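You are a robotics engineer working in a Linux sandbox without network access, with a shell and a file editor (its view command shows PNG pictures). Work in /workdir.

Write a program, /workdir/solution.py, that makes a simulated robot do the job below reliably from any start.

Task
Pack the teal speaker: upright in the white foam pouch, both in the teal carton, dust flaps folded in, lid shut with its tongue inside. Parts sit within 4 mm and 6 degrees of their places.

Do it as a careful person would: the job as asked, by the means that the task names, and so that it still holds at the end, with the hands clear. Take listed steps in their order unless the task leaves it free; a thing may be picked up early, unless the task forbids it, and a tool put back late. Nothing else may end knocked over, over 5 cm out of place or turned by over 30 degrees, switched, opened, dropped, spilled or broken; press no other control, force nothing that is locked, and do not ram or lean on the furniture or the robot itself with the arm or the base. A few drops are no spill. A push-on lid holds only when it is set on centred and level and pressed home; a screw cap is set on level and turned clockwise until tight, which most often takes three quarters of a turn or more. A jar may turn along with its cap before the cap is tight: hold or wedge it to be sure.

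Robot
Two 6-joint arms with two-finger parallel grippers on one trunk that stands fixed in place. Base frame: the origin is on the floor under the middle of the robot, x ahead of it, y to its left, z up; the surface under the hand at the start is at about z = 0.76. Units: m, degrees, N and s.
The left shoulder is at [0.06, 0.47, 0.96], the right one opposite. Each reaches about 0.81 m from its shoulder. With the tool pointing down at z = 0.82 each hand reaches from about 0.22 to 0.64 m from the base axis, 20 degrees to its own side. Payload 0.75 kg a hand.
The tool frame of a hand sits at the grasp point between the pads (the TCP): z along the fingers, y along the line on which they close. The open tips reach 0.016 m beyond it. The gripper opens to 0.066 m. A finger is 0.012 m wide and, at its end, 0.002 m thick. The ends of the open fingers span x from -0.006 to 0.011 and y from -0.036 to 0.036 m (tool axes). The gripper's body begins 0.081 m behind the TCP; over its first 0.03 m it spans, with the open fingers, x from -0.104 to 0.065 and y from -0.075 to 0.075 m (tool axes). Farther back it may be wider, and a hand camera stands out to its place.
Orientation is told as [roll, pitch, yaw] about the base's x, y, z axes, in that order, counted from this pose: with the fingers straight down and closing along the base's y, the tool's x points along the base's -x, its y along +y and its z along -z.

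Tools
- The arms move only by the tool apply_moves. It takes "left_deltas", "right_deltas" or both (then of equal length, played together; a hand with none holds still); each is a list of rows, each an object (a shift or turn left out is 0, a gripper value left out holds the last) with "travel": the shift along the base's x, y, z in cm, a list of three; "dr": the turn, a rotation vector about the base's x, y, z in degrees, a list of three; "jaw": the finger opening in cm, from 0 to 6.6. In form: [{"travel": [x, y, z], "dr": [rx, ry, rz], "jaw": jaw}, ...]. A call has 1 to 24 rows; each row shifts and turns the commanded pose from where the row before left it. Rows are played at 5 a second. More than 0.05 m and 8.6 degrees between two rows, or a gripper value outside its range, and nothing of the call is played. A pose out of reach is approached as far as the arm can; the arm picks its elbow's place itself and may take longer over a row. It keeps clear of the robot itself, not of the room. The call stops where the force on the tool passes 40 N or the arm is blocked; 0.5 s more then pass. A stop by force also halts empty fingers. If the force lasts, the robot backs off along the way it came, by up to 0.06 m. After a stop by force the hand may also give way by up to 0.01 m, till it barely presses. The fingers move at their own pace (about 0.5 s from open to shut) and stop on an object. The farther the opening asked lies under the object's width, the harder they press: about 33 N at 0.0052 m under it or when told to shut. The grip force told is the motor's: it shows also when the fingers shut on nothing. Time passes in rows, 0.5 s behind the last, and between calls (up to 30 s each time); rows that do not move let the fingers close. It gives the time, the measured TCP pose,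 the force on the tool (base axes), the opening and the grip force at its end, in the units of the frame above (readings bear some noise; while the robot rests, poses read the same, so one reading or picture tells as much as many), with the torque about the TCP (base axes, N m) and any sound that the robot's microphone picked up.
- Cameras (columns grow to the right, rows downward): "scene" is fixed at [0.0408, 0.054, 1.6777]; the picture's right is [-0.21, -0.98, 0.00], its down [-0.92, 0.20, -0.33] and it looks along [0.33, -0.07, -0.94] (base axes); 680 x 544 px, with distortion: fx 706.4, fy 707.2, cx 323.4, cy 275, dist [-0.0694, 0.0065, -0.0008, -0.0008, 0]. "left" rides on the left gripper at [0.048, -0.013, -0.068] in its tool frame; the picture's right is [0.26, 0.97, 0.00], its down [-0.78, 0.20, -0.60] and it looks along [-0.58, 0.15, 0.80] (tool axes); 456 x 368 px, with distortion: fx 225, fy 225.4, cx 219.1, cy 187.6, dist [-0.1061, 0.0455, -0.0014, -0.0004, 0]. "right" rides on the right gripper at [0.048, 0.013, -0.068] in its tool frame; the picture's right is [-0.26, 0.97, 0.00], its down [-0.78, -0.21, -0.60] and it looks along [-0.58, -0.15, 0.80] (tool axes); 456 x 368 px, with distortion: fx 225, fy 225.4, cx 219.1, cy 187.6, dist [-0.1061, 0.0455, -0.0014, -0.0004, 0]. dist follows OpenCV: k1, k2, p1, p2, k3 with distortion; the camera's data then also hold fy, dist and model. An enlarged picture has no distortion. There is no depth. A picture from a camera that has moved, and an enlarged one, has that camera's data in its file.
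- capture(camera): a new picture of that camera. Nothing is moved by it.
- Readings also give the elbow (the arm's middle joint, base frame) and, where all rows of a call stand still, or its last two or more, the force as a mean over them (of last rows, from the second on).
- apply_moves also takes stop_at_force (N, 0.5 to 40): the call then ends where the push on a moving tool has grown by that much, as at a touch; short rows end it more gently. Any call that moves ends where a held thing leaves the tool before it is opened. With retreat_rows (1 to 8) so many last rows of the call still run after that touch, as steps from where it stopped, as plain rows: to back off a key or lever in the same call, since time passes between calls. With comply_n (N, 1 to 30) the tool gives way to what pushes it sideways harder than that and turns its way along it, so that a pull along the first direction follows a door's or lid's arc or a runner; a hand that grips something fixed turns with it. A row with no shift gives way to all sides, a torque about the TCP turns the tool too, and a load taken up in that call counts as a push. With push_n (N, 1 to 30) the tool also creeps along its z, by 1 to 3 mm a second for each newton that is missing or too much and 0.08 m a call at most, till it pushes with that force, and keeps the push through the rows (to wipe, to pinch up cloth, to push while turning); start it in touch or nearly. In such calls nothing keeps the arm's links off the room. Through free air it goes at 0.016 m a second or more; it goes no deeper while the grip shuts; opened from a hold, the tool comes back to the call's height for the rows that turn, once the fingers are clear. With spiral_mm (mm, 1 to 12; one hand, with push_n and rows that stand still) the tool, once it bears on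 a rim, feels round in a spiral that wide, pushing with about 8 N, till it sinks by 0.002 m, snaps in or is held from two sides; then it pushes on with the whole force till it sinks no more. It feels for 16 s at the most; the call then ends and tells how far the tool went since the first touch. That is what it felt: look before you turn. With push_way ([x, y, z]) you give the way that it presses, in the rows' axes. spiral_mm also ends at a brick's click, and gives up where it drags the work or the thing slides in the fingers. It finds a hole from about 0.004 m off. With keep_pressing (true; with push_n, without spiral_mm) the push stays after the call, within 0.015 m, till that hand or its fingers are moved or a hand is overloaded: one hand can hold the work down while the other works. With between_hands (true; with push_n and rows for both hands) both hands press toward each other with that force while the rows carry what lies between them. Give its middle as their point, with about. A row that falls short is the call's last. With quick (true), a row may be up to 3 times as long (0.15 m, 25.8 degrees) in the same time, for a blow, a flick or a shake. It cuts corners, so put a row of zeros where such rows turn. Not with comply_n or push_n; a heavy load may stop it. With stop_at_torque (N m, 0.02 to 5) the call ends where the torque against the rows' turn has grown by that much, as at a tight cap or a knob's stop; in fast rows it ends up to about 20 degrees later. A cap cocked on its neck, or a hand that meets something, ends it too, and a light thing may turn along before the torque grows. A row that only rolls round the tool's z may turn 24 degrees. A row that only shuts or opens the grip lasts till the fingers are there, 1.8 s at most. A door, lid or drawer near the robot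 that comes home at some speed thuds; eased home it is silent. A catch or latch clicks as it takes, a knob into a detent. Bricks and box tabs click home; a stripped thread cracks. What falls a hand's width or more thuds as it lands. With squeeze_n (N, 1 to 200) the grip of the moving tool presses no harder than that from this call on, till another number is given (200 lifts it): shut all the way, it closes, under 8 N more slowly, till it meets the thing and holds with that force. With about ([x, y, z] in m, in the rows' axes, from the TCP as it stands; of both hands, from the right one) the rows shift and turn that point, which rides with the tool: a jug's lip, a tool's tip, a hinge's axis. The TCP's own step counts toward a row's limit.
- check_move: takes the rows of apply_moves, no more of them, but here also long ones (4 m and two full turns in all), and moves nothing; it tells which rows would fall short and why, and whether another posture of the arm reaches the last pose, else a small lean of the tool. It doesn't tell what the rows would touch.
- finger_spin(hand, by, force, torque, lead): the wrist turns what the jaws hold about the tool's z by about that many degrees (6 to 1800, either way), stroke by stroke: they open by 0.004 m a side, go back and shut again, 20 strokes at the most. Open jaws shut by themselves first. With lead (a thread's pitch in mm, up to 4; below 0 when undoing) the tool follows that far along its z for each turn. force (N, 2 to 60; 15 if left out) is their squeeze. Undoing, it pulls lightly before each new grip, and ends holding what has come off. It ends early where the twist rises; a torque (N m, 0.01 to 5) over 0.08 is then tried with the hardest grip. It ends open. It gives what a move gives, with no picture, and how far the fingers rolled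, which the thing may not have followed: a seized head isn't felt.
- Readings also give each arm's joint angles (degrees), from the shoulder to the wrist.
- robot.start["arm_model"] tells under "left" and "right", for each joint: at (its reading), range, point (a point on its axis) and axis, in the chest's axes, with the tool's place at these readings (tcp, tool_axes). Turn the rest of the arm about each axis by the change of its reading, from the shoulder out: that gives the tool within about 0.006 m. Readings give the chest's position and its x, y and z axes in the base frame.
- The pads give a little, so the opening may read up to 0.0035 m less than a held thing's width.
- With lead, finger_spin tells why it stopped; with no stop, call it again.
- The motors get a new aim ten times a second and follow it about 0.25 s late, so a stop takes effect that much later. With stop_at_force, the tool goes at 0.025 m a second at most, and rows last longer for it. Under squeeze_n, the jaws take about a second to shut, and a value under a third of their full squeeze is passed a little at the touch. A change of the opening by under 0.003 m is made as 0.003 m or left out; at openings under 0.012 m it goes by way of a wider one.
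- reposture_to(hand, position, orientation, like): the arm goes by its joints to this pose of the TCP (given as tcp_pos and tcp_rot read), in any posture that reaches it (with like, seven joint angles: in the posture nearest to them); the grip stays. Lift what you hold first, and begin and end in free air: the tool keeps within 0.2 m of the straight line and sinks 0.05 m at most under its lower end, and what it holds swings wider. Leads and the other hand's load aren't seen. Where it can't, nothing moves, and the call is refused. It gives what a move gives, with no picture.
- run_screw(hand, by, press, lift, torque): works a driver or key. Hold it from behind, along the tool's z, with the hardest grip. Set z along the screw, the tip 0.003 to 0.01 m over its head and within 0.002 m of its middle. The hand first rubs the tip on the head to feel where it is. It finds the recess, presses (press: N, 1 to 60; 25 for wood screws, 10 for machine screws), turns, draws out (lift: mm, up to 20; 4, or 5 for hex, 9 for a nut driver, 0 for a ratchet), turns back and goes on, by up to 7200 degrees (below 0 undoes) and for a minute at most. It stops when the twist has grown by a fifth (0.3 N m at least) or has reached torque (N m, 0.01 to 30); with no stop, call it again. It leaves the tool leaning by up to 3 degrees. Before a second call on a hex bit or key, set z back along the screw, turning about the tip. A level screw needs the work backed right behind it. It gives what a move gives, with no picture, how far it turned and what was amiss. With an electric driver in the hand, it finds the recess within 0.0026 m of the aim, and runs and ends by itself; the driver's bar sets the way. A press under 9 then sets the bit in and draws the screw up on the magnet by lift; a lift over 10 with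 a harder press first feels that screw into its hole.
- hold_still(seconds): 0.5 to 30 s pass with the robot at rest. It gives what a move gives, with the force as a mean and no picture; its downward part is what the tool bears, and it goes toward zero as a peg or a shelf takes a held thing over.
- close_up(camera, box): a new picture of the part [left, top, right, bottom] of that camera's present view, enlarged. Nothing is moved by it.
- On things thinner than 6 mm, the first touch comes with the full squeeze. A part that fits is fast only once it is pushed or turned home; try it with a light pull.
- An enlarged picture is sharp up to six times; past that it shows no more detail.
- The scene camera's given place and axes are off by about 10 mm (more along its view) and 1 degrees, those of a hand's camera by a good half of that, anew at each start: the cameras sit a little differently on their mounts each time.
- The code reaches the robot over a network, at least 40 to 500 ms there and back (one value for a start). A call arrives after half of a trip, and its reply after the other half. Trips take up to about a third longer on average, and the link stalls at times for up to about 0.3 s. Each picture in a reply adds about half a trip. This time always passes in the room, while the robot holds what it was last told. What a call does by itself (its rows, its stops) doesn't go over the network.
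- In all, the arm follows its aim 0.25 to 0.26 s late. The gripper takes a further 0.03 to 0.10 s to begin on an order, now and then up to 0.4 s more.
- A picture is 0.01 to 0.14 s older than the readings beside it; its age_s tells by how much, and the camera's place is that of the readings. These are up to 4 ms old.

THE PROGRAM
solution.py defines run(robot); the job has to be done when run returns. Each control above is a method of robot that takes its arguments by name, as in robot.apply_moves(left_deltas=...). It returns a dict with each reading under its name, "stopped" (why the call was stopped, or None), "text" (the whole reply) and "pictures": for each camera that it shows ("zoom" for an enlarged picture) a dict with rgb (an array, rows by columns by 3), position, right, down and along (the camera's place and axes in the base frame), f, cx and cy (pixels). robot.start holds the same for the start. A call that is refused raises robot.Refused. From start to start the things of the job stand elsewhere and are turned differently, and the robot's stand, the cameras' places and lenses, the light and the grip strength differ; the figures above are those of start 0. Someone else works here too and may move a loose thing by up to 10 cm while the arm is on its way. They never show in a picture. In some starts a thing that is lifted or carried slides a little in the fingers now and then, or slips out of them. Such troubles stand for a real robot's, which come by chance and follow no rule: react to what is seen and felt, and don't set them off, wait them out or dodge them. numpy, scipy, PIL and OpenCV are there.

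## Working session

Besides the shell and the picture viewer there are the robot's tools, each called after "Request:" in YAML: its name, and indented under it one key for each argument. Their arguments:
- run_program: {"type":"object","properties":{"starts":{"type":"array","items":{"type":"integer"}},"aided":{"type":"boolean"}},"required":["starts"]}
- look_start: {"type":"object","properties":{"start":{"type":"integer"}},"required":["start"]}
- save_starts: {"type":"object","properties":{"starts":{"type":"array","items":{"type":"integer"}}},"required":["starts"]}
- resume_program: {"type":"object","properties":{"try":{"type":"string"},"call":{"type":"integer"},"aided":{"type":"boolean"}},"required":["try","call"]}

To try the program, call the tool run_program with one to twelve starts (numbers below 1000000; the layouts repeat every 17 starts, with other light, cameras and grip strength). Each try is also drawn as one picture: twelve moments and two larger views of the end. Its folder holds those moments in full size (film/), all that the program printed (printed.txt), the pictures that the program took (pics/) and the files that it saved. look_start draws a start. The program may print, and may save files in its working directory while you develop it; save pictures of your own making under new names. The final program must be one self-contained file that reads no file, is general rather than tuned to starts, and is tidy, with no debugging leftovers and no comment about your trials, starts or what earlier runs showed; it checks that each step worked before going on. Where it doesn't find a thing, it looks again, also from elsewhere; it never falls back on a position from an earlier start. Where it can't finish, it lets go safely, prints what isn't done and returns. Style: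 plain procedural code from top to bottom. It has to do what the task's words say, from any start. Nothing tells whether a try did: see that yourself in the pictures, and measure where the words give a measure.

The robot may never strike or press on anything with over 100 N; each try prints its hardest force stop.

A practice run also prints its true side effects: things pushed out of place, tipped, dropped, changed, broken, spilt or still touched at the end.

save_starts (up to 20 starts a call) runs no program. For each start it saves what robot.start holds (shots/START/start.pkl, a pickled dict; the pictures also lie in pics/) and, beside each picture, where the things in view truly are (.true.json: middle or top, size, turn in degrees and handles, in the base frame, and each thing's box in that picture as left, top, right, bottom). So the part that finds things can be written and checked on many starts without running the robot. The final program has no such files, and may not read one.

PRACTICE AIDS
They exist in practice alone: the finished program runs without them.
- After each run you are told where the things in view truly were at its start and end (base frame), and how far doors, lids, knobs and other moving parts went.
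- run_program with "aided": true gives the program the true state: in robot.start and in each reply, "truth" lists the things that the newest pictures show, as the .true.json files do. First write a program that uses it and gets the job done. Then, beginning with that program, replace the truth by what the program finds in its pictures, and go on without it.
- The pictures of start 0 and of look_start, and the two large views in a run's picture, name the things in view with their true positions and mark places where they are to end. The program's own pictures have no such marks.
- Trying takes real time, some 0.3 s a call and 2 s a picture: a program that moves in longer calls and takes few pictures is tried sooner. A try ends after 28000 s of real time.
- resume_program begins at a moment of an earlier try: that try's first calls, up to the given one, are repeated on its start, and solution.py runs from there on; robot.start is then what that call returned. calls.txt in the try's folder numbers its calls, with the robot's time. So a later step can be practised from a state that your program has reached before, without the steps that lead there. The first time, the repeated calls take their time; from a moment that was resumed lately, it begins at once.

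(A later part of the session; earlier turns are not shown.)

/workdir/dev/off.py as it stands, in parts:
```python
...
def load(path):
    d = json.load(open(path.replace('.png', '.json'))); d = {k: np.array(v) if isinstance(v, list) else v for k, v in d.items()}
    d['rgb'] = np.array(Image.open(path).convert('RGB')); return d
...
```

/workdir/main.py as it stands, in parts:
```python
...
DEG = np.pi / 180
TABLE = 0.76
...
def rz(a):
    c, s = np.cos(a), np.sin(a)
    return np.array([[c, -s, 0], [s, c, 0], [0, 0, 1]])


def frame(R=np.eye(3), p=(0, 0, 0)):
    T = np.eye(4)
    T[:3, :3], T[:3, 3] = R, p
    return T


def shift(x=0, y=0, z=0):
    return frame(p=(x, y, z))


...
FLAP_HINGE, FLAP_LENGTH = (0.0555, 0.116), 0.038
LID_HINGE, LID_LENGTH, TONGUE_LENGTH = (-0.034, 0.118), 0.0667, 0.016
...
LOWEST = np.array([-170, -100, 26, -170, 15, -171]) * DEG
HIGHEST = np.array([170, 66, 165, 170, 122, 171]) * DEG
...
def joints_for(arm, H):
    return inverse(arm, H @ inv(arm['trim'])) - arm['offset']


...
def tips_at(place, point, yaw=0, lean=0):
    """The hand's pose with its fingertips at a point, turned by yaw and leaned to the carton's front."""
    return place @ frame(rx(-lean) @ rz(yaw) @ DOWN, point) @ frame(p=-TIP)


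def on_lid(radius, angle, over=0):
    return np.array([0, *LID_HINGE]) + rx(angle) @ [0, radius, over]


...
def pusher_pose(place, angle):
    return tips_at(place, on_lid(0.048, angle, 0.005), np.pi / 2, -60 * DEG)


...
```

```bash
cd /workdir; cat src/h_fold.py src/z_run.py; cat dev/dbg.py dev/sol_dbg.py dev/show.sh dev/build.sh
```

```text
# ---------------------------------------------------------------- shutting the carton
# The carton stands with its front towards the left arm. The right arm works from behind it.
# Places in this part are in the carton's frame.

LAP = 0.012                      # how far a fingertip reaches past the free edge that it pushes
STROKE_GAP = 0.036
TUCK_LEAN = 38 * DEG             # the back of a finger then stands nearly upright
TUCK_FROM, TUCK_TO = np.array([0, 0.048, 0.135]), np.array([0, 0.0305, 0.122])
SHUT = 2.5 * DEG


def tips_at(place, point, yaw=0, lean=0):
    """The hand's pose with its fingertips at a point, turned by yaw and leaned to the carton's front."""
    return place @ frame(rx(-lean) @ rz(yaw) @ DOWN, point) @ frame(p=-TIP)


def on_lid(radius, angle, over=0):
    return np.array([0, *LID_HINGE]) + rx(angle) @ [0, radius, over]


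def follow(arm, poses, **options):
    """Pass through some poses, one to a row, while touching the carton."""
    poses = [within_reach(arm, H, TIP, 15 * DEG) for H in poses]
    drive(arm, [joints_for(arm, H) for H in poses], touching=True, **options)


def approach(arm, things, H, away, jaw):
    """Go to the pose H by way of a pose that far away from it."""
    H = within_reach(arm, H, TIP, 15 * DEG)
    travel(arm, things, lifted(arm, shift(*away) @ H, 0), OVER_ALL + np.array([0, 0.03, 0.06]), jaw=jaw)
    move(arm, [H], step=0.02)
    settle(arm, H, TIP, within=0.0025, below=0.003)


def expect(carton, **angles):
    """Note the angles, in degrees, that the folds should have now."""
    folds = carton['form'].copy()
    for part, angle in angles.items():
        folds[{'flaps': list(FLAPS), 'lid': LID, 'tongue': TONGUE}[part]] = angle * DEG
    reshape(carton, folds)
    carton['touches'] += 1


def fold_flap(arm, things, part):
    """Get behind a dust flap with the inside of one finger, lift it over and press it down."""
    carton, end = things['carton'], (1, -1)[part]
    start = max(carton['form'][part] + 3 * DEG, np.pi / 2)
    way = [(FLAP_LENGTH * np.cos(a), FLAP_LENGTH * np.sin(a) - LAP - 0.01 * (a - np.pi / 2))
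           for a in np.arange(start, np.pi / 2, -7.5 * DEG)]
    way += [(FLAP_LENGTH - LAP) * np.array([np.cos(a), np.sin(a)]) for a in np.linspace(np.pi / 2, 0, 13)]
    way = [(way[0][0] - 0.008, way[0][1]), *way]
    poses = [tips_at(carton['pose'], [end * (FLAP_HINGE[0] - inward - STROKE_GAP / 2), -0.004, FLAP_HINGE[1] + up],
                     -np.pi / 2) for inward, up in way]
    approach(arm, things, poses[0], (0, 0, 0.04), STROKE_GAP)
    follow(arm, poses[1:], rest=3)


def raise_lid(arm, things):
    """Pinch the tongue and swing the lid up by it.

    This also opens the tongue's crease, so that the tongue will press on the front wall and hold the lid.
    """
    carton = things['carton']
    angles = np.arange(carton['form'][LID], 84 * DEG, -4 * DEG)
    poses = [tips_at(carton['pose'], on_lid(LID_LENGTH, a) + [0, 0, 0.002], lean=max(0, 125 * DEG - a))
             for a in angles]
    approach(arm, things, poses[0], (0, 0, 0.035), STROKE_GAP)
    set_jaw(arm, 0, squeeze_n=10)
    follow(arm, poses[1:], rest=10)
    set_jaw(arm, 0.05)
    expect(carton, lid=105, tongue=52)
    move(arm, [drawn_back(arm, 0.05)])


def pusher_pose(place, angle):
    return tips_at(place, on_lid(0.048, angle, 0.005), np.pi / 2, -60 * DEG)


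def push_lid(arm, angle):
    """Take the shut fingers along the lid's arc to that angle."""
    angles = np.linspace(arm['at'], angle, int(abs(arm['at'] - angle) / (4 * DEG)) + 2)[1:]
    follow(arm, [pusher_pose(arm['carton'], a) for a in angles])
    arm['at'] = angle


def get_behind_lid(arm, things):
    """Bring the pushing hand to the outside of the lid; it keeps its own measure of the carton."""
    carton = things['carton']
    pose, form = carton['pose'], carton['form']
    view_from_above(arm, things, 'carton', yaw_of(pose) + np.pi / 2, doubt=0.03)
    arm.update(carton=carton['pose'], at=max(form[LID] + 14 * DEG, 45 * DEG))
    approach(arm, things, pusher_pose(arm['carton'], arm['at']), (0, -0.06, 0.025), 0.0)
    carton['pose'] = pose
    reshape(carton, form)


def lower_lid(front, rear, things):
    """Hold both dust flaps down while the lid comes over them; sprung up, they would jam it."""
    def holding(y, rise):
        return tips_at(things['carton']['pose'], [0, y, 0.1205 + rise], -np.pi / 2, 60 * DEG)

    approach(front, things, holding(0.015, 0.032), (0, 0.085, 0.03), WIDE)
    move(front, [holding(0.015, 0)], step=0.012, touching=True)
    push_lid(rear, 46 * DEG)
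    expect(things['carton'], flaps=5, lid=46)
    move(front, [holding(0.05, 0.008), holding(0.08, 0.012), holding(0.11, 0.05)], step=0.015)


def tucking(things, point):
    return tips_at(things['carton']['pose'], point, lean=TUCK_LEAN)


def watch_lid(front, things, doubt=0.006):
    """Look from the tucking hand; returns the lid's angle and the fingertips' place."""
    _, T = look(front, things, 'carton', doubt, [0.01, 0.01, 0.003, 0.01, 0.01, 0.05])
    things['carton']['pose'] = hand(front) @ front['mount'] @ T
    return things['carton']['form'][LID], apply(inv(front['mount'] @ T), TIP)


def tuck_tongue(front, rear, things):
    """Bend the tongue in with the back of a finger, and lower the lid till the tongue is behind the wall."""
    move(front, [tucking(things, TUCK_FROM)], step=0.012)
    settle(front, tucking(things, TUCK_FROM), TIP, within=0.0015, below=0.002)
    move(front, [tucking(things, TUCK_TO + [0, 0.001, 0.001])], step=0.004, touching=True)
    for _ in range(4):
        lid, tips = watch_lid(front, things)
        miss = TUCK_TO - tips
        if abs(miss[1]) < 0.0012 and abs(miss[2]) < 0.003:
            break
        settle(front, tucking(things, tips + miss * [0, 1, 1]), TIP, below=0.002)
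    for _ in range(3):
        push_lid(rear, max(rear['at'] - lid + 5 * DEG, -12 * DEG))
        expect(things['carton'], lid=7, tongue=100)
        lid = watch_lid(front, things)[0]
        if lid < 10 * DEG:
            break
    move(front, [tucking(things, TUCK_FROM + [0, 0.008, 0.004])], step=0.008)
    return lid


def shut_lid(front, rear, things):
    """Tuck the tongue in and press the lid home, till it stays shut."""
    carton, held_at = things['carton'], 26 * DEG
    push_lid(rear, held_at)
    expect(carton, lid=min(26, carton['form'][LID] / DEG))
    travel(front, things, tucking(things, TUCK_FROM + [0, 0.015, 0.012]), (0.16, OVER_ALL), jaw=0.0, squeeze_n=10)
    lid = watch_lid(front, things, doubt=0.012)[0]
    if lid > 45 * DEG:
        raise Trouble('the lid does not come down')
    for attempt in range(4):
        if lid > 12 * DEG:
            if lid > 28 * DEG or attempt == 0 and lid < 23 * DEG:
                held_at -= np.clip(lid - 25 * DEG, -6 * DEG, 8 * DEG)
            push_lid(rear, held_at)
            lid = tuck_tongue(front, rear, things)
            push_lid(rear, max(rear['at'] - lid - 5 * DEG, -14 * DEG))
        else:
            push_lid(rear, -(8 + 2 * attempt) * DEG)
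        push_lid(rear, held_at)
        expect(carton, lid=0, tongue=88)
        front['robot'].hold_still(seconds=3)
        lid = watch_lid(front, things)[0]
        if lid < SHUT:
            return
    raise Trouble('the lid does not stay shut')


def shut_carton(arms, things):
    """Make the folds that are still to be made, and look at the carton after each."""
    (front, rear), carton = arms, things['carton']
    for _ in range(3):
        flaps = [part for part in FLAPS if carton['form'][part] > 70 * DEG]
        if not flaps or carton['form'][LID] < 75 * DEG:
            break
        for part in flaps:
            fold_flap(front, things, part)
        expect(carton, flaps=42)
        view_from_above(front, things, 'carton', yaw_of(carton['pose']))
    else:
        raise Trouble('the dust flaps do not stay folded')
    if carton['form'][LID] > 120 * DEG:
        raise_lid(front, things)
        view_from_above(front, things, 'carton', yaw_of(carton['pose']))
        if carton['form'][LID] > 120 * DEG:
            raise Trouble('the lid was not raised')
    park(front)
    get_behind_lid(rear, things)
    if carton['form'][LID] > 58 * DEG:
        lower_lid(front, rear, things)
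    shut_lid(front, rear, things)


# ---------------------------------------------------------------- the job

def distance(arm, thing):
    return norm((thing['pose'][:3, 3] - arm['shoulder'])[:2])


def make_ready(arms, arm, things):
    """Clear the way for an arm, and calibrate it if this is its first turn."""
    for other in arms:
        if other is not arm:
            park(other)
    if not arm['ready']:
        names = [name for name in things if name != 'speaker' and things[name]['pose'] is not None]
        get_ready(arm, things, min(names, key=lambda name: distance(arm, things[name]) - 0.15 * (name == 'pouch')))


def withdraw(arms):
    """Open the fingers that hold nothing, or only the carton's card, and park both hands."""
    for arm in arms:
        drive(arm, [], touching=True)
        if has_lost_load(arm):
            reshape(arm['held'], FIRST_FORM[arm['held']['name']])
            arm['held'] = None
        if arm['held'] and arm['held']['name'] == 'carton':
            move(arm, [shift(z=TABLE - apply(hand(arm), lowest_point(arm))[2]) @ hand(arm)], step=0.01, touching=True)
            arm['held'] = None
        if not arm['held'] and arm['gap'] < 0.01:
            set_jaw(arm, 0.014)
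        park(arm)
        if not arm['held'] and arm['gap'] < 0.06:
            set_jaw(arm, WIDE, squeeze_n=200)


def take_stock(robot, arms, things, bench):
    """Find every thing that no hand holds; the first look of a hand shows the scene camera's error."""
    withdraw(arms)
    pic = robot.capture(camera='scene')['pictures']['scene']
    view = shift(*bench['error']) @ camera_of(pic)
    for thing in things.values():
        if all(arm['held'] is not thing for arm in arms):
            pose = find_on_bench(pic, view, thing)
            thing.update(pose=find_by_hand(arms, thing) if pose is None else pose, touches=thing['touches'] + 1)
    if bench['area'] is None:
        area, sighted = work_area(pic, things), things['pouch']['pose']
        make_ready(arms, min(arms, key=lambda arm: distance(arm, things['pouch'])), things)
        error = (things['pouch']['pose'] - sighted)[:2, 3]
        for name in ('speaker', 'carton'):
            things[name]['pose'] = shift(*error) @ things[name]['pose']
        bench.update(area=area + error, error=error)


def carry(arms, things, name, arm, hold, goal):
    """Bring a thing into a container or to a place."""
    make_ready(arms, arm, things)
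    if not arm['held']:
        pick(arm, things, name, hold)
    if isinstance(goal, str):
        put_into(arm, things, goal)
    else:
        set_down(arm, things, goal)


def stand_carton(arms, things, area):
    """Stand the loaded carton where both arms can work on its lid."""
    carton, place = things['carton'], shift(max(0.35, area[0, 0] + 0.07), 0.10, TABLE)
    for _ in range(3):
        off = to_six(inv(place) @ carton['pose'])
        if norm(off[:2]) < 0.035 and abs(off[5]) < 12 * DEG or carton['form'][LID] < 120 * DEG:
            break
        way = best_way(grips(arms, things, 'carton'), obstacles({}), [place], (0.02, 0))
        way = way if way[1] else way_aside(arms, things, area, 'carton')
        if way[1] is None:
            raise Trouble('no arm can move the carton')
        carry(arms, things, 'carton', *way[1:])
    for arm in arms[::-1]:
        make_ready(arms, arm, things)
    view_from_above(arms[0], things, 'carton', yaw_of(carton['pose']), doubt=0.03)


def give_up(arms, things, area):
    """Set down what a hand still holds, and tell what is not done."""
    for arm in arms:
        if arm['held'] and not has_lost_load(arm):
            place = way_aside([arm], things, area, arm['held']['name'])[3]
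            if place is not None:
                set_down(arm, things, place)


def run(robot):
    arms, things = [new_arm(robot, side) for side in ('left', 'right')], new_things()
    bench, done = dict(area=None, error=np.zeros(2)), False
    for _ in range(8):
        try:
            take_stock(robot, arms, things, bench)
            for _ in range(6):
                if transfers(things):
                    carry(arms, things, *next_move(arms, things, bench['area']))
            if transfers(things):
                raise Trouble('the things were moved about to no end')
            stand_carton(arms, things, bench['area'])
            shut_carton(arms, things)
            done = True
            break
        except (Trouble, robot.Refused) as trouble:
            print('Going on from a new look:', trouble)
    try:
        give_up(arms, things, bench['area'])
        withdraw(arms)
    except (Trouble, robot.Refused) as trouble:
        print('The hands are not clear:', trouble)
    if not done:
        undone = ['the %s is not in the %s' % pair for pair in transfers(things)]
        print('Not done: ' + ', '.join(undone + ['the carton is not shut']))
"""Development wrapper: logs truth, calls and fit overlays of main.py."""
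import sys, time, pickle, os; sys.path.insert(0, '/workdir')
import numpy as np, cv2
import main as m
from main import *
from PIL import Image
np.set_printoptions(precision=2, suppress=True, linewidth=200)
S = dict(truth={}, n=0, calls=0, out=open('dbg.txt', 'w'), t0=time.time(), fits=[])
NAMES = {'teal carton': 'carton', 'white foam pouch': 'pouch', 'teal speaker': 'speaker', 'left teal dust flap': 'f+', 'right teal dust flap': 'f-', 'teal carton lid': 'lid', 'tongue of the teal carton': 'tongue'}
def log(*a):
    print(f"[{S['calls']}]", *a, file=S['out'], flush=True)
def note(r):
    for t in r.get('truth') or []:
        if t['name'] in NAMES: S['truth'][NAMES[t['name']]] = t
def state(only=None):
    o = []
    for n, t in sorted(S['truth'].items()):
        if only and n not in only: continue
        o.append(f"{n} {t['now']}" if 'now' in t else f"{n[:3]} {np.round(np.array(t['centre'])*1000).astype(int).tolist()} {t.get('yaw')} t{t.get('tilt')}")
    return ' '.join(o)
FOLDS = ('f+', 'f-', 'lid', 'tongue')
def true_pose(n):
    t = S['truth'][n]; return frame(rz(t['yaw']*DEG), [*t['centre'][:2], t['centre'][2]-t['size'][2]/2])
def six(T): x = to_six(T); return np.r_[x[:3]*1000, x[3:]/DEG]
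class Proxy:
    def __init__(s, robot): s.r = robot; s.start = robot.start; s.Refused = robot.Refused; note(robot.start)
    def __getattr__(s, k):
        f = getattr(s.r, k)
        def call(**kw):
            r = f(**kw); S['calls'] += 1; note(r); S['clock'] = r.get('clock', S.get('clock', 0)); S['reply'] = r
            extra = [l for l in r['text'].split('\n') if l and not l.startswith(('left_', 'right_', 'chest', 'clock', 'taken', 'left joints', 'right joints', 'truth')) and 'times;' not in l]
            if r.get('stopped') or extra: log('  !', k, r.get('stopped'), ' | '.join(extra)[:300])
            return r
        return call
def overlay(pic, mesh, T, others, q):
    img = pic['rgb'].copy()
    try: e = m.outline(mesh, T, others)
    except Exception: return
    for p, s in zip(pixels(pic, apply(T, e['P'])), is_strong(e)):
        if np.abs(p).max() < 3000: cv2.circle(img, tuple(np.round(p*16).astype(int)), 16, (255, 0, 0) if s else (0, 0, 255), -1, cv2.LINE_AA, 4)
    cv2.putText(img, f"{S['n']} c{S['calls']} q{q:.2f}", (4, 16), 0, 0.55, (255, 255, 0), 2)
    Image.fromarray(img).save(f"fit_{S['n']:03d}.jpg", quality=85); S['n'] += 1
_fit = m.fit
def fit(pic, build, T, form, others, *a, **k):
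    U, f, q = _fit(pic, build, T, form, others, *a, **k); overlay(pic, build(f), U, others, q); S['q'] = q; S['form'] = f
    return U, f, q
m.fit = fit
def wrap(name, before=None, after=None):
    f = getattr(m, name)
    def g(*a, **k):
        x = before(*a, **k) if before else None
        try: r = f(*a, **k)
        except Trouble as e: log('FAIL', name, e, 'fit', S['n']-1, round(S.get('q', 0), 2)); raise
        if after: after(x, r, *a, **k)
        return r
    setattr(m, name, g); globals()[name] = g
def clock(): return S.get('clock', 0)
def now(): return f't={clock()} real={time.time()-S["t0"]:.0f}'
def after_look(before, r, arm, things, name, *a, **k):
    if r[1] is None: return log('look', arm['side'][0], name, 'fit', S['n']-1, f"q{S['q']:.2f}", 'NONE')
    T = hand(arm) @ arm['mount'] @ r[1]
    log('look', arm['side'][0], name, 'fit', S['n']-1, f"q{S['q']:.2f}", 'change', six(inv(before) @ things[name]['pose'])[[0, 1, 2, 5]].round(1), 'tilt', (T[:2, 2]/DEG).round(1),
        *(('vs truth', ((things[name]['pose']-true_pose(name))[:3, 3]*1000).round(1)) if name in S['truth'] else ()),
        *(('folds', (things[name]['form']/DEG).round(1), state(FOLDS)) if name == 'carton' and not arm['held'] else ()))
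wrap('look', lambda arm, things, name, *a, **k: things[name]['pose'], after_look)
wrap('find_fingers', None, lambda x, r, arm: log('fingers', arm['side'][0], f'q{r[1]:.2f}', six(inv(arm['given']) @ r[0])))
wrap('find_on_bench', None, lambda x, r, pic, view, thing: log('bench', thing['name'], 'fit', S['n']-1, f"q{S.get('q', 0):.2f}", None if r is None else six(r)[[0, 1, 5]].round(), state([thing['name']])))
err = lambda arm, H, point: ((apply(hand(arm), point)-apply(H, point))*1000).round(1)
def before_settle(arm, H, point, **k): S['settle'] = (H, point, [err(arm, H, point)])
def after_settle(x, r, arm, H, point, **k): log('  settle', *S.pop('settle')[2], 'turn', six(inv(H) @ hand(arm))[3:].round(1), 'elbow', round(arm['q'][2]/DEG))
wrap('settle', before_settle, after_settle)
wrap('drive', None, lambda x, r, arm, *a, **k: 'settle' in S and S['settle'][2].append(err(arm, *S['settle'][:2])))
wrap('set_jaw', None, lambda x, r, arm, gap, **k: log('  jaw', gap, k, arm['gap'], r.get(arm['side']+'_finger_force')))
wrap('lower', None, lambda x, r, arm, above, H, point: log('  lower', r, err(arm, H, point)))
wrap('measure_hold', lambda arm, *a: arm['hold'], lambda x, r, arm, *a: log('  hold', 'fit', S['n']-1, f"q{S['q']:.2f}", 'gap', arm['gap'], 'change', six(inv(x @ shift(z=0.08)) @ arm['hold'] @ shift(z=0.08)).round(1), 'tips', (apply(inv(arm['hold']), TIP)*1000).round(1)))
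wrap('next_move', None, lambda x, r, *a: log('== move', r[0], r[1]['side'], 'pitch', round(tilt_of(frame(DOWN) @ r[2])/DEG), r[3] if isinstance(r[3], str) else six(r[3])[[0, 1, 5]].round(), now()))
wrap('check_seat', None, lambda x, r, arm, things, name, c: log('SEAT', name, f"q{S['q']:.2f}", six(things[c]['seat']).round(1), state(['speaker', 'pouch', 'carton'])))
def checkpoint(tag):
    arms, things, bench = S['world']
    pickle.dump(([{k: v for k, v in arm.items() if k != 'robot'} for arm in arms], things, bench, S['truth']), open(f"ck_{S['calls']}.pkl", 'wb'))
    log('CK', tag, state(), now())
def restore(robot, run, call):
    arms, things, bench, truth = pickle.load(open(f'/workdir/runs/{run}/ck_{call}.pkl', 'rb'))
    S['calls'] = call; S['truth'] = truth; robot = Proxy(robot)
    for arm in arms: arm['robot'] = robot
    S['world'] = arms, things, bench
    return robot, arms, things, bench
wrap('take_stock', lambda robot, arms, things, bench: S.update(world=(arms, things, bench)), lambda x, r, *a: checkpoint('stock'))
for name in ('pick', 'carry', 'stand_carton', 'fold_flap', 'raise_lid', 'get_behind_lid', 'lower_lid', 'tuck_tongue', 'shut_lid'):
    wrap(name, None, lambda x, r, *a, name=name, **k: checkpoint(name))
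wrap('watch_lid', None, lambda x, r, *a, **k: log('  watch lid', round(r[0]/DEG, 1), 'tips', (r[1]*1000).round(1)))
wrap('push_lid', None, lambda x, r, arm, angle: log('  push', round(angle/DEG, 1), 'tips', (apply(inv(arm['carton']) @ hand(arm), TIP)*1000).round(1), 'F', S['reply'].get(arm['side']+'_force')))
wrap('follow', None, lambda x, r, arm, poses, **k: log('  follow miss', err(arm, poses[-1], TIP), 'elbow', round(arm['q'][2]/DEG)))
import sys; sys.path.insert(0, '/workdir/dev')
import dbg
def run(robot):
    dbg.m.run(dbg.Proxy(robot))
    dbg.log('END', dbg.state(), dbg.now())
#!/bin/sh
# show.sh RUN FROM TO : condensed log between two call numbers
awk -v a=${2:-0} -v b=${3:-99999} '{n=substr($1,2)+0} n>=a && n<=b' /workdir/runs/$1/dbg.txt | grep -v "bench\|fingers [lr]\|FAIL \(drive\|carry\)" | sed 's/  */ /g; s/\[ /[/g; s/ \]/]/g; s/ tilt \[[^]]*\]//; s/ real=.*//; s/ turn \[[^]]*\]//; s/; the commanded pose.*//' | cut -c1-${W:-190}
#!/bin/sh
cat /workdir/src/*.py > /workdir/main.py
```

```bash
cd /workdir; cat dev/plan_test.py; sed -n 1,200p dev/mock.py; python3 - <<'E'
import json,glob
for s in range(34):
    t=json.load(open(glob.glob(f'shots/{s}/pics/*scene*.true.json')[0] if glob.glob(f'shots/{s}/pics/*scene*.true.json') else glob.glob(f'shots/{s}/*scene*.true.json')[0]))
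    t=t if isinstance(t,list) else t.get('things',t)
    d={x['name']:x for x in t}
    f=lambda n:(round(d[n]['centre'][0]*1000),round(d[n]['centre'][1]*1000),round(d[n]['yaw']))
    print(s,f('teal speaker'),f('white foam pouch'),f('teal carton'),[x.get('now') for x in t if 'now' in x])
E
```

```text
import sys, json, pickle, time; sys.path.insert(0,'/workdir')
from main import *
class R: start = pickle.load(open('/workdir/shots/3/start.pkl','rb'))
arms = [new_arm(R, s) for s in ('left','right')]
N = {'teal carton': 'carton', 'white foam pouch': 'pouch', 'teal speaker': 'speaker'}
def layout(s):
    things = new_things()
    for t in json.load(open(f'/workdir/shots/{s}/pics/000_scene.true.json'))['things']:
        if t['name'] in N: things[N[t['name']]]['pose'] = frame(rz(t['yaw']*DEG), [*t['centre'][:2], TABLE])
    return things
def play(things, area):
    o = ''; t0 = time.time()
    for k in range(6):
        if not transfers(things): break
        try: name, arm, hold, goal = next_move(arms, things, area)
        except Trouble as e: o += ' FAIL ' + str(e); break
        pitch = tilt_of(frame(DOWN) @ hold)/DEG
        if isinstance(goal, str):
            o += f" | {name[:3]}>{goal[:3]} {arm['side'][0]} p{pitch:.0f} c{way_into(arms, things, name, goal)[0]:.1f}"; del things[name]
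        else:
            o += f" | {name[:3]}>({goal[0,3]:.2f},{goal[1,3]:+.2f},{yaw_of(goal)/DEG:.0f}) {arm['side'][0]} p{pitch:.0f}"; things[name]['pose'] = goal
    else: o += ' LOOP'
    return o + f' [{time.time()-t0:.1f}s]'
if __name__ == '__main__':
    for s in range(17):
        area = work_area(pickle.load(open(f'/workdir/shots/{s}/start.pkl','rb'))['pictures']['scene'], layout(s))
        print(s, np.round(area,2).ravel(), play(layout(s), area))
"""A kinematic stand-in for the simulator: renders the program's own meshes. For logic tests only."""
import sys, json, pickle, copy; sys.path.insert(0, '/workdir')
import numpy as np, cv2
import main as m
from main import *
COL = {DARK: (35, 35, 38), SHADE: (120, 120, 118), WHITE: (235, 235, 230), TEAL: (10, 170, 165)}
N = {'teal carton': 'carton', 'white foam pouch': 'pouch', 'teal speaker': 'speaker'}
def render(meshes, view, f, cx, cy, size, edge):
    w, h = size; S = 2; img = np.zeros((h*S, w*S, 3), np.uint8); img[:] = (150, 120, 80); zb = np.zeros((h*S, w*S), np.float32)
    table = slab(rect(edge, 0.9, -0.7, 0.7), TABLE-0.02, TABLE, [DARK]*3)
    u, v = np.meshgrid((np.arange(w*S)-(S-1)/2)/S, (np.arange(h*S)-(S-1)/2)/S)
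    d = np.stack([(u-cx)/f, (v-cy)/f, np.ones_like(u)], -1).astype(np.float32) @ np.float32(view[:3, :3].T)
    t = (TABLE-view[2, 3])/np.minimum(d[..., 2], -1e-6); img[view[0, 3]+t*d[..., 0] > edge] = (48, 46, 46)
    mesh = moved(join(meshes), inv(view)); C = mesh['V'][mesh['F']]
    for c, col in zip(C, mesh['C']):
        vol = np.linalg.det(c)
        if vol >= 0 or c[:, 2].max() < 0.005: continue
        if c[:, 2].min() < 0.003: x0, y0, x1, y1 = 0, 0, w*S, h*S
        else:
            p = (c[:, :2]/c[:, 2:]*f+[cx, cy])*S
            x0, y0 = np.maximum(p.min(0)-2, 0).astype(int); x1, y1 = np.minimum(p.max(0)+3, [w*S, h*S]).astype(int)
        if x1 <= x0 or y1 <= y0: continue
        X, Y = np.float32((u[0, x0:x1]-cx)/f)[None], np.float32((v[y0:y1, 0]-cy)/f)[:, None]
        e = [np.cross(c[i], c[i-1]) for i in range(3)]; a, b, cc = (np.float32(k[0])*X+np.float32(k[1])*Y+np.float32(k[2]) for k in e)
        near = (a+b+cc)/np.float32(-vol); ok = (a >= 0) & (b >= 0) & (cc >= 0) & (near > zb[y0:y1, x0:x1])
        zb[y0:y1, x0:x1][ok] = near[ok]; img[y0:y1, x0:x1][ok] = (12, 12, 12) if col == 99 else COL[col]
    return cv2.resize(img, (w, h), interpolation=cv2.INTER_AREA)
class Mock:
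    class Refused(Exception): pass
    def __init__(s, layout, hook=None, edge=0.2):
        s.start = pickle.load(open(f'/workdir/shots/{layout}/start.pkl', 'rb')); s.hook = hook; s.edge = edge
        s.pose = {N[t['name']]: frame(rz(t['yaw']*DEG), [*t['centre'][:2], TABLE]) for t in json.load(open(f'/workdir/shots/{layout}/pics/000_scene.true.json'))['things'] if t['name'] in N}
        s.folds = OPEN_FOLDS.copy(); s.inside = {}; s.clock = 0; s.n = 0; s.held = {}; s.events = []
        s.tool = {k: tool_read(s.start, k) for k in ('left', 'right')}; s.gap = {k: WIDE for k in s.tool}
        s.given = {k: inv(s.tool[k]) @ camera_of(s.start['pictures'][k]) for k in s.tool}
        s.mount = {k: s.given[k] @ shift(0.004, -0.003, 0.002) for k in s.tool}
        s.arm = {k: new_arm(s, k) for k in s.tool}
        s.cmd = dict(s.tool); s.q = {k: a['q'].copy() for k, a in s.arm.items()}; s.rng = np.random.default_rng(layout)
        for p in s.start['pictures'].values(): p.pop('dist', None); p.pop('fy', None)
    def place(s, n, T):
        for k, c in s.inside.items():
            if c == n: s.place(k, T @ inv(s.pose[n]) @ s.pose[k])
        s.pose[n] = T
    def reply(s, **k):
        r = dict(stopped=None, text='', clock=round(s.clock, 1), **k); s.n += 1
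        for side, T in s.tool.items():
            r[side+'_tcp_pos'] = T[:3, 3].round(4).tolist(); r[side+'_tcp_rot'] = Rotation.from_matrix(T[:3, :3] @ DOWN).as_euler('xyz', degrees=True).round(1).tolist()
            r[side+'_grip_width'] = s.gap[side]; r[side+'_force'] = [0, 0, 0]
        r['truth'] = [dict(name=k, centre=(s.pose[n][:3, 3]+[0, 0, HEIGHT[n]/2]).tolist(), size=[0, 0, HEIGHT[n]], yaw=round(yaw_of(s.pose[n])/DEG), tilt=round(tilt_of(s.pose[n])/DEG)) for k, n in N.items()]
        if s.hook: s.hook(s)
        return r
    def drop(s, side):
        n, _ = s.held.pop(side); T = s.pose[n]; z = TABLE
        for c in ('pouch', 'carton'):
            if c != n and s.inside.get(c) != n and norm((s.pose[c]-T)[:2, 3]) < 0.02 and n != 'carton' and n not in s.inside:
                s.inside[n] = c; z = s.pose[c][2, 3]+SEAT
        s.events.append(f'{n} falls {(T[2,3]-z)*1000:.0f} into {s.inside.get(n)}'); s.place(n, frame(rz(yaw_of(T)), [*T[:2, 3], z]))
    def apply_moves(s, left_deltas=None, right_deltas=None, **k):
        for side, rows in (('left', left_deltas), ('right', right_deltas)):
            for row in rows or []:
                t, d = np.array(row.get('travel', [0, 0, 0]))/100, np.array(row.get('dr', [0, 0, 0]))*DEG
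                assert len(rows) <= 24 and norm(t) <= 0.05 and norm(d) <= 8.6*DEG and 0 <= row.get('jaw', 1) <= 6.6000001
                s.cmd[side] = frame(turn(d) @ s.cmd[side][:3, :3], s.cmd[side][:3, 3]+t); s.clock += 0.2
                qc = inverse(s.arm[side], s.cmd[side]); P = np.array([.27, .92, .2, .1, .25, .15])*DEG
                if qc[2] < 13*DEG or (np.abs(qc[[3, 5]]) > 175*DEG).any(): s.events.append(f'limit {np.round(qc/DEG)}')
                s.q[side] = np.clip(s.q[side], qc-P, qc+P)+s.rng.normal(0, 0.03*DEG, 6); T = s.tool[side] = forward(s.arm[side], s.q[side])
                if side in s.held: s.place(s.held[side][0], T @ s.held[side][1])
                if 'jaw' in row:
                    if side in s.held:
                        if row['jaw']/100 > s.gap[side]: s.drop(side); s.gap[side] = row['jaw']/100
                    else:
                        s.gap[side] = row['jaw']/100
                        for n in ('pouch', 'speaker'):
                            p = apply(inv(s.pose[n]) @ T, TIP)
                            if row['jaw'] < 5 and abs(p[0]) < 0.03 and abs(p[1]) < 0.008 and 0.03 < p[2] < HEIGHT[n]-0.004 and side not in s.held:
                                s.held[side] = (n, inv(T) @ s.pose[n]); s.gap[side] = 2*HALF_SIZE[n][1]; s.inside.pop(n, None)
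                        p = apply(inv(s.pose['carton']) @ T, TIP)
                        if row['jaw'] < 0.3 and side not in s.held and abs(p[0]) < 0.03 and abs(p[1]-0.034) < 0.008 and 0.09 < p[2] < 0.112 and T[2, 2] < -0.9:
                            s.held[side] = ('carton', inv(T) @ s.pose['carton']); s.gap[side] = 0.001
                s.touch(side)
        s.clock += 0.6
        return s.reply()
    def touch(s, side):
        if side in s.held or s.tool[side][2, 3] > 0.99: return
        C = inv(s.pose['carton']) @ s.tool[side]; mid = apply(C, TIP)
        if side == 'left' and s.gap[side] < 0.002 and s.folds[LID] > 80*DEG and norm(mid - on_lid(LID_LENGTH, s.folds[LID])) < 0.016:
            a = np.arctan2(mid[2]-0.002-LID_HINGE[1], mid[1]-LID_HINGE[0]); s.folds[LID] = a; s.folds[TONGUE] = 52*DEG; s.pinch = True; return
        if getattr(s, 'pinch', False) and side == 'left': s.pinch = False; s.folds[LID] = 105*DEG
        for sign in (1, -1):
            tip = apply(C, TIP+[0, sign*s.gap[side]/2, 0])
            for i, (y, z, x, L) in enumerate([(FLAP_HINGE[0]-tip[0], tip[2]-FLAP_HINGE[1], tip[1], FLAP_LENGTH), (FLAP_HINGE[0]+tip[0], tip[2]-FLAP_HINGE[1], tip[1], FLAP_LENGTH), (tip[1]-LID_HINGE[0], tip[2]-0.005-LID_HINGE[1], tip[0], LID_LENGTH)]):
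                a = np.arctan2(z, y)
                if (i == 2) == (side == 'right') and abs(x) < 0.03 and 0.015 < np.hypot(y, z) < L and 0 < s.folds[i]-a < 45*DEG:
                    s.folds[i] = max(a, 42*DEG if i < 2 and s.gap[side] < 0.05 else 0)
                    if i == 2 and a < 12*DEG: s.folds[TONGUE] = 88*DEG
                    if i == 2: s.folds[:2] = np.minimum(s.folds[:2], s.folds[2]*0.3 if a < 50*DEG else 9)
    def picture(s, camera, box=None):
        lens = s.start['pictures'][camera]; h, w = lens['rgb'].shape[:2]
        told = camera_of(lens) if camera == 'scene' else s.tool[camera] @ s.given[camera]
        view = told @ shift(0.004, -0.003, 0.005) if camera == 'scene' else s.tool[camera] @ s.mount[camera]
        box = box or [0, 0, w, h]; k = min(w/(box[2]-box[0]), h/(box[3]-box[1]), 6); size = (int((box[2]-box[0])*k), int((box[3]-box[1])*k))
        f, cx, cy = lens['f']*k, (lens['cx']-box[0])*k, (lens['cy']-box[1])*k
        meshes = [moved(speaker_mesh(), s.pose['speaker']), moved(pouch_mesh([0.92 if any(h[0] == 'pouch' for h in s.held.values()) else 1]), s.pose['pouch']), moved(carton_mesh(s.folds), s.pose['carton'])]
        for side in s.tool: g = fingers_mesh([s.gap[side]]); meshes.append(moved(dict(g, C=g['C']*0+99), s.tool[side]))
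        s.clock += 0.1
        return dict(rgb=render(meshes, view, f, cx, cy, size, s.edge), position=told[:3, 3], right=told[:3, 0], down=told[:3, 1], along=told[:3, 2], f=f, cx=cx, cy=cy)
    def capture(s, camera): return s.reply(pictures={camera: s.picture(camera)})
    def close_up(s, camera, box): return s.reply(pictures={'zoom': s.picture(camera, box)})
    def hold_still(s, seconds): return s.reply()
    def report(s):
        six = lambda T: (to_six(T)*np.repeat([1000, 1/DEG], 3)).round(1)[[0, 1, 2, 5]].tolist()
        return f"t={s.clock:.0f} calls={s.n} {s.events} spe {six(inv(s.pose['pouch']) @ s.pose['speaker'])} pou {six(inv(s.pose['carton']) @ s.pose['pouch'])} folds {(s.folds/DEG).round()}"
if __name__ == '__main__':
    import os; os.makedirs('/tmp/mock', exist_ok=True); os.chdir('/tmp/mock'); sys.path.insert(0, '/workdir/dev'); import dbg
    for layout in map(int, sys.argv[1:]):
        r = Mock(layout); m.run(dbg.Proxy(r)); print(layout, r.report())
0 (297, -122, 43) (435, -34, 177) (386, 155, -56) [132.0, 140.1, 100.0, 132.0, 90.0, 12.0, 90.0, 60.0, 90.0, 60.0, -0.0, -0.0, 60.0]
1 (420, -175, -88) (416, -30, 156) (460, 149, -169) [60.0, -0.0, 132.0, -0.0, 60.0, -0.0, -0.0, 60.0, -0.0, 132.0]
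2 (473, 44, -103) (447, -164, 30) (350, -5, 48) [132.0, 100.0, 132.0, 140.1, 60.0, -0.0, 60.0, -0.0, 90.0, 12.0, -0.0, 90.0]
3 (320, -77, 30) (440, -200, 123) (371, 135, 3) [132.0, 132.0, 140.1, 100.0, 90.0, 60.0, 12.0, 90.0, 90.0, -0.0, 90.0]
4 (398, -178, 163) (443, -40, 119) (448, 146, 41) [132.0, 100.0, 140.1, 132.0]
5 (348, -42, 95) (481, -149, -92) (398, 143, 32) [132.0, 132.0, 100.0, 140.1, -0.0, 60.0, 60.0, 60.0, -0.0, -0.0, 90.0, -0.0]
6 (349, -92, -30) (498, -176, 42) (413, 133, 36) [132.0, 100.0, 140.1, -0.0, 132.0, 60.0]
7 (278, -84, 126) (450, -15, 85) (346, 106, -17) [132.0, 100.0, 140.1, 132.0, 60.0, -0.0, -0.0, 60.0, 90.0, -0.0, 90.0, 60.0]
8 (395, -16, -81) (443, -155, -137) (420, 173, -47) [132.0, 100.0, 140.1, 132.0, 90.0, 12.0, 90.0, 90.0, 60.0, -0.0, 90.0]
9 (296, -77, -166) (405, -138, 91) (438, 75, 129) [132.0, 140.1, 100.0, 132.0, 60.0, 60.0, -0.0, 90.0, 90.0, -0.0, 12.0, 60.0, -0.0]
10 (340, -131, -51) (464, -63, -117) (384, 160, 148) [132.0, 100.0, 140.1, 132.0, 60.0, -0.0, 90.0, 60.0, 90.0, -0.0, 12.0, -0.0]
11 (293, -138, 122) (447, -29, 14) (426, 90, -166) [100.0, 132.0, 140.1, 132.0, 60.0, -0.0, 90.0, 12.0, 90.0, 60.0, -0.0, 60.0]
12 (308, -187, 155) (323, 24, -114) (428, 175, 22) [132.0, 100.0, 140.1, 60.0, -0.0, 132.0, -0.0, 60.0, 60.0, -0.0, -0.0]
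13 (426, -157, -71) (449, -34, 101) (477, 134, 161) [132.0, 132.0, 140.1, 100.0, 60.0, -0.0, -0.0, 60.0]
14 (408, 31, -144) (357, -178, -40) (411, 157, 137) [132.0, 100.0, 140.1, 132.0, 60.0, -0.0, 90.0, 90.0, 12.0, 90.0, -0.0]
15 (516, -52, 100) (407, -79, 153) (471, 104, -85) [100.0, 132.0, 140.1, -0.0, 60.0, 60.0, 132.0, -0.0, -0.0, -0.0, -0.0]
16 (314, -168, -16) (397, 20, -67) (432, 155, 1) [100.0, 132.0, 140.1, 60.0, -0.0, -0.0, 60.0, -0.0, 60.0, -0.0, 132.0, -0.0]
17 (297, -122, 43) (435, -34, 177) (386, 155, -56) [132.0, 100.0, 140.1, 132.0, 60.0, -0.0, -0.0, 60.0, -0.0, -0.0, -0.0]
18 (420, -175, -88) (416, -30, 156) (460, 149, -169) [132.0, 140.1, 132.0, 100.0, 60.0, -0.0, -0.0, 60.0, 60.0, -0.0, -0.0, -0.0]
19 (473, 44, -103) (447, -164, 30) (350, -5, 48) [100.0, 140.1, 132.0, 60.0, -0.0, 60.0, 132.0, -0.0, -0.0, -0.0, 60.0, -0.0]
20 (320, -77, 30) (440, -200, 123) (371, 135, 3) [100.0, 132.0, 140.1, 132.0, 60.0, -0.0, 60.0, -0.0, -0.0, 60.0, -0.0, -0.0]
21 (398, -178, 163) (443, -40, 119) (448, 146, 41) [132.0, 140.1, 100.0, 132.0, 60.0, -0.0, -0.0, 60.0, -0.0, 60.0, -0.0, -0.0]
22 (348, -42, 95) (481, -149, -92) (398, 143, 32) [132.0, 100.0, 140.1, 132.0, 60.0, -0.0, 60.0, -0.0, 60.0, -0.0, -0.0]
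23 (349, -92, -30) (498, -176, 42) (413, 133, 36) [132.0, 100.0, 140.1, 132.0, -0.0, 60.0, 60.0, -0.0, -0.0, -0.0, -0.0, 60.0]
24 (278, -84, 126) (450, -15, 85) (346, 106, -17) [132.0, 100.0, 140.1, 132.0, 60.0, 90.0, 90.0, 12.0, -0.0, 90.0, 60.0]
25 (395, -16, -81) (443, -155, -137) (420, 173, -47) [100.0, 140.1, 132.0, 132.0, -0.0, 12.0, 60.0, 90.0, 90.0, -0.0, 90.0]
26 (296, -77, -166) (405, -138, 91) (438, 75, 129) [132.0, 100.0, 140.1, 132.0, 60.0, 90.0, 90.0, 12.0, -0.0, 90.0, 60.0]
27 (340, -131, -51) (464, -63, -117) (384, 160, 148) [100.0, 140.1, 132.0, 132.0, 60.0, -0.0, 90.0, 90.0, 12.0, 90.0, 60.0]
28 (293, -138, 122) (447, -29, 14) (426, 90, -166) [100.0, 132.0, 140.1, 132.0, -0.0, 60.0, 60.0, 60.0, -0.0, -0.0, -0.0, -0.0]
29 (308, -187, 155) (323, 24, -114) (428, 175, 22) [132.0, 100.0, 140.1, 132.0, 60.0, 90.0, 90.0, -0.0, 12.0, 90.0, 60.0, -0.0]
30 (426, -157, -71) (449, -34, 101) (477, 134, 161) [132.0, 132.0, -0.0, 60.0, 60.0, -0.0, -0.0, 140.1, -0.0, 100.0, -0.0]
31 (408, 31, -144) (357, -178, -40) (411, 157, 137) [132.0, 100.0, 140.1, 132.0, -0.0, 60.0, 60.0, -0.0, 60.0, -0.0, -0.0, -0.0]
32 (516, -52, 100) (407, -79, 153) (471, 104, -85) [100.0, 140.1, 132.0, 132.0, 60.0, -0.0, 60.0, -0.0, -0.0, -0.0]
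33 (314, -168, -16) (397, 20, -67) (432, 155, 1) [132.0, 100.0, 140.1, 132.0, 60.0, 90.0, 90.0, -0.0, 12.0, 90.0, 60.0, -0.0]
```

```bash
cd /workdir; cat > /tmp/feas.py <<'E'
import sys; sys.path.insert(0,'/workdir/dev'); sys.path.insert(0,'/workdir')
from plan_test import *
L,Rr=arms
def poses(place):
    out=[]
    for end in (1,-1):
        for inward,up in ((-0.035,0.01),(0,0.026),(0.026,0)):
            out.append(('flap',L,tips_at(place,[end*(FLAP_HINGE[0]-inward-0.018),-0.004,FLAP_HINGE[1]+up],-np.pi/2)))
    for a in (141,110,86): out.append(('raise',L,tips_at(place,on_lid(LID_LENGTH,a*DEG),lean=max(28,125-a)*DEG)))
    for a in (120,46,-5): out.append(('push',Rr,pusher_pose(place,a*DEG)))
    out.append(('push',Rr,shift(0,-0.06,0.025)@pusher_pose(place,120*DEG)))
    for y,r in ((0.015,0),(0.11,0.05)): out.append(('hold',L,tips_at(place,[0,y,0.1205+r],-np.pi/2,60*DEG)))
    for p in ((0,0.03,0.1215),(0,0.065,0.15)): out.append(('tuck',L,tips_at(place,p,lean=28*DEG)))
    out.append(('ins',L,tips_at(place,[0,0,0.2])))
    return out
for yaw in (-30,-15,0,15,30):
  print('yaw',yaw)
  for y in (0.04,0.07,0.10,0.13,0.16,0.19):
    row=''
    for x in (0.29,0.32,0.35,0.38,0.41,0.44,0.47):
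        P=poses(frame(rz(yaw*DEG),[x,y,TABLE]))
        q=[(n,joints_for(a,H)) for n,a,H in P]
        lo=lambda k:min(v[2] for n,v in q if n in k)/DEG
        marg=min((min((v-LOWEST)[[0,1,3,4,5]].min(),(HIGHEST-v).min())/DEG,n) for n,v in q)
        row+=f" | {lo(('flap',)):3.0f} {lo(('push',)):3.0f} {lo(('ins',)):3.0f} m{marg[0]:3.0f}{marg[1][0]}"
    print(y,row)
E
python3 /tmp/feas.py; python3 dev/plan_test.py
```

```text
yaw -30
0.04  |  50 111  67 m -1p |  39 108  61 m-10p |  19 104  54 m -8p |  11 100  44 m -7p |  11  95  30 m -7p |  11  90  11 m -6p |  11  84  11 m -4p
0.07  |  62 104  76 m -3p |  54 101  71 m -6p |  44  97  64 m -8p |  27  93  57 m-10p |  11  88  47 m-10p |  11  83  32 m -9p |  11  77  11 m -7p
0.1  |  72  96  84 m -4p |  65  93  79 m -7p |  57  89  73 m-10p |  46  85  66 m-13p |  29  80  58 m-13p |  11  75  47 m-11p |  11  68  32 m -7p
0.13  |  80  88  90 m -4p |  74  85  86 m -7p |  66  81  80 m-10p |  58  76  74 m-13p |  46  71  66 m-12p |  28  65  58 m-12p |  11  57  46 m -9p
0.16  |  87  79  97 m -4p |  81  75  92 m -6p |  74  71  87 m -8p |  66  66  81 m-11p |  57  60  74 m-14p |  44  53  66 m-13p |  21  44  56 m -9p
0.19  |  94  68 102 m -2p |  88  64  98 m -5p |  81  60  92 m -9p |  74  54  86 m-12p |  65  47  80 m-15p |  55  36  72 m-11p |  40  11  63 m-10p
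yaw -15
0.04  |  55 110  67 m  1p |  45 107  61 m  3p |  31 102  54 m  5p |  11  97  45 m  1f |  11  92  30 m  0f |  11  86  11 m -0f |  11  79  11 m -1f
0.07  |  66 104  76 m -2p |  58 100  71 m -0p |  48  95  64 m  2p |  34  91  57 m  4p |  11  85  47 m  1f |  11  79  33 m  0f |  11  71  11 m -0f
0.1  |  75  96  84 m -5p |  68  92  79 m -3p |  60  88  73 m -0p |  49  83  66 m  2p |  35  77  58 m  4p |  11  70  48 m  1f |  11  62  32 m  0f
0.13  |  82  88  91 m -7p |  76  84  86 m -5p |  69  80  80 m -2p |  60  74  74 m  0p |  49  68  67 m  3p |  32  61  58 m  7p |  11  51  46 m  1f
0.16  |  89  79  97 m -9p |  83  75  92 m -6p |  76  70  87 m -3p |  68  65  81 m  0p |  59  57  74 m  4p |  46  48  66 m  7p |  25  35  56 m  2p
0.19  |  95  69 102 m -9p |  89  65  98 m -6p |  83  59  92 m -4p |  75  52  87 m -0p |  66  43  80 m  3p |  56  29  72 m -1p |  41  11  63 m-10p
yaw 0
0.04  |  61 106  67 m 15p |  52 101  61 m 17p |  41  96  54 m 16f |  18  90  45 m  4f |  11  84  31 m  0f |  11  76  11 m  0f |  11  68  11 m -0f
0.07  |  70  99  76 m 13p |  63  95  71 m 15p |  54  89  65 m 17p |  43  83  57 m 17f |  20  77  47 m  5f |  11  69  33 m  0f |  11  60  11 m -0f
0.1  |  79  92  84 m 11p |  72  87  79 m 13p |  64  82  73 m 16p |  55  76  66 m 19p |  42  69  58 m 16f |  11  60  48 m  1f |  11  49  32 m  0f
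0.13  |  86  84  91 m  9p |  79  79  86 m 12p |  72  73  81 m 15p |  64  67  74 m 18p |  53  59  67 m 14p |  39  49  58 m  9p |  11  34  47 m  1f
0.16  |  92  75  97 m  8p |  86  70  92 m 11p |  79  63  87 m 15p |  71  56  81 m 12p |  62  46  74 m  7p |  50  31  66 m -0p |  33  11  56 m-10p
0.19  |  98  65 102 m  8p |  92  59  98 m 12p |  85  51  93 m 10p |  78  41  87 m  5p |  69  24  80 m -4p |  59  11  72 m-10p |  45  11  63 m-10p
yaw 15
0.04  |  67  98  68 m 13r |  60  92  62 m 15h |  50  86  55 m 16h |  37  79  45 m 14f |  11  71  32 m  1f |  11  62  11 m  0f |  11  50  11 m -0f
0.07  |  76  91  76 m 13r |  69  85  71 m 15r |  61  79  65 m 18r |  51  72  57 m 20h |  37  63  48 m 14f |  11  52  34 m  1f |  11  38  11 m  0f
0.1  |  83  83  84 m 11h |  77  77  79 m 16r |  70  71  73 m 18t |  61  63  67 m 16p |  50  53  59 m 11p |  34  40  48 m  4p |  11  11  33 m-10p
0.13  |  90  75  91 m  9h |  84  69  86 m 14h |  77  61  81 m 15p |  69  52  74 m 10p |  59  39  67 m  4p |  47  11  58 m-10p |  27  11  47 m-10p
0.16  |  96  65  97 m  7h |  90  58  92 m 13h |  83  49  87 m  9p |  76  36  81 m  3p |  67  11  74 m-10p |  56  11  66 m-10p |  42  11  56 m-10p
0.19  | 101  53 103 m  7h |  95  44  98 m  6p |  89  30  93 m -1p |  81  11  87 m-10p |  73  11  80 m-10p |  63  11  73 m-10p |  51  11  64 m-10p
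yaw 30
0.04  |  72  86  68 m -5h |  67  80  62 m -6h |  59  72  55 m  1h |  48  63  46 m  6h |  33  52  32 m  7h |  11  36  11 m  1f |  11  11  11 m-10p
0.07  |  81  79  77 m-10h |  75  72  72 m -3h |  68  64  65 m  4h |  59  54  58 m  9h |  48  40  48 m  4p |  31  11  35 m-10p |  11  11  11 m-10p
0.1  |  89  70  84 m -6h |  82  62  80 m  0h |  76  53  74 m  6h |  67  41  67 m  5p |  58  11  59 m-10p |  45  11  49 m-10p |  23  11  34 m-10p
0.13  |  95  60  91 m -2h |  89  51  86 m  4h |  82  39  81 m  4p |  75  11  75 m-10p |  66  11  67 m-10p |  55  11  59 m-10p |  41  11  47 m-10p
0.16  | 100  47  97 m -2h |  94  34  93 m  1p |  88  11  87 m-10p |  81  11  81 m-10p |  72  11  74 m-10p |  63  11  66 m-10p |  50  11  57 m-10p
0.19  | 105  24 103 m -4h |  99  11  98 m-10p |  93  11  93 m-10p |  86  11  87 m-10p |  78  11  80 m-10p |  69  11  73 m-10p |  58  11  64 m-10p
0 [ 0.25 -0.19  0.49  0.24]  | spe>pou r p10 c1.5 | pou>car l p20 c5.3 [0.0s]
1 [ 0.33 -0.24  0.52  0.21]  | spe>pou r p0 c2.0 | pou>car l p20 c2.7 [0.0s]
2 [ 0.22 -0.24  0.51  0.11]  | spe>(0.24,+0.07,-90) l p20 | spe>pou r p0 c1.5 | pou>car r p0 c2.0 [2.3s]
3 [ 0.24 -0.28  0.49  0.19]  | spe>pou r p10 c2.1 | pou>(0.27,-0.05,90) r p10 | pou>car l p0 c0.3 [0.4s]
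4 [ 0.26 -0.24  0.51  0.23]  | spe>pou r p10 c2.7 | pou>(0.29,+0.01,90) r p10 | pou>car l p0 c0.7 [0.3s]
5 [ 0.29 -0.22  0.51  0.22]  | spe>pou r p10 c2.6 | pou>(0.35,-0.05,150) r p0 | pou>car l p10 c1.9 [0.4s]
6 [ 0.29 -0.25  0.56  0.21]  | spe>pou r p0 c0.5 | pou>(0.32,-0.04,90) r p0 | pou>car l p0 c1.1 [0.3s]
7 [ 0.23 -0.15  0.49  0.18]  | spe>pou r p20 c5.6 | pou>(0.29,-0.08,150) r p20 | pou>car l p10 c1.4 [0.3s]
8 [ 0.23 -0.23  0.5   0.26]  | spe>pou r p10 c2.1 | pou>(0.27,-0.02,-90) r p0 | pou>car l p0 c0.0 [0.3s]
9 [ 0.25 -0.21  0.5   0.16]  | spe>pou r p0 c0.4 | pou>(0.28,-0.02,90) r p0 | pou>car l p0 c0.6 [0.3s]
10 [ 0.29 -0.2   0.51  0.24]  | spe>pou r p10 c1.7 | pou>(0.32,-0.03,-90) r p0 | pou>car l p0 c0.1 [0.3s]
11 [ 0.24 -0.21  0.5   0.16]  | spe>pou r p10 c1.8 | pou>(0.27,+0.00,90) r p10 | pou>car l p0 c0.4 [0.4s]
12 [ 0.23 -0.25  0.49  0.25]  | spe>pou r p0 c1.6 | pou>car l p10 c1.6 [0.0s]
13 [ 0.33 -0.23  0.54  0.21]  | spe>pou r p10 c2.4 | pou>car l p20 c2.4 [0.0s]
14 [ 0.28 -0.25  0.48  0.24]  | spe>pou r p10 c2.2 | pou>(0.31,-0.02,90) r p0 | pou>car l p0 c0.1 [0.2s]
15 [ 0.3  -0.15  0.55  0.18]  | pou>(0.35,-0.06,150) r p0 | spe>pou r p20 c3.9 | pou>car l p10 c1.5 [0.7s]
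16 [ 0.23 -0.22  0.49  0.21]  | spe>pou r p20 c5.8 | pou>(0.26,+0.03,-90) r p20 | pou>car l p0 c0.2 [0.3s]
```

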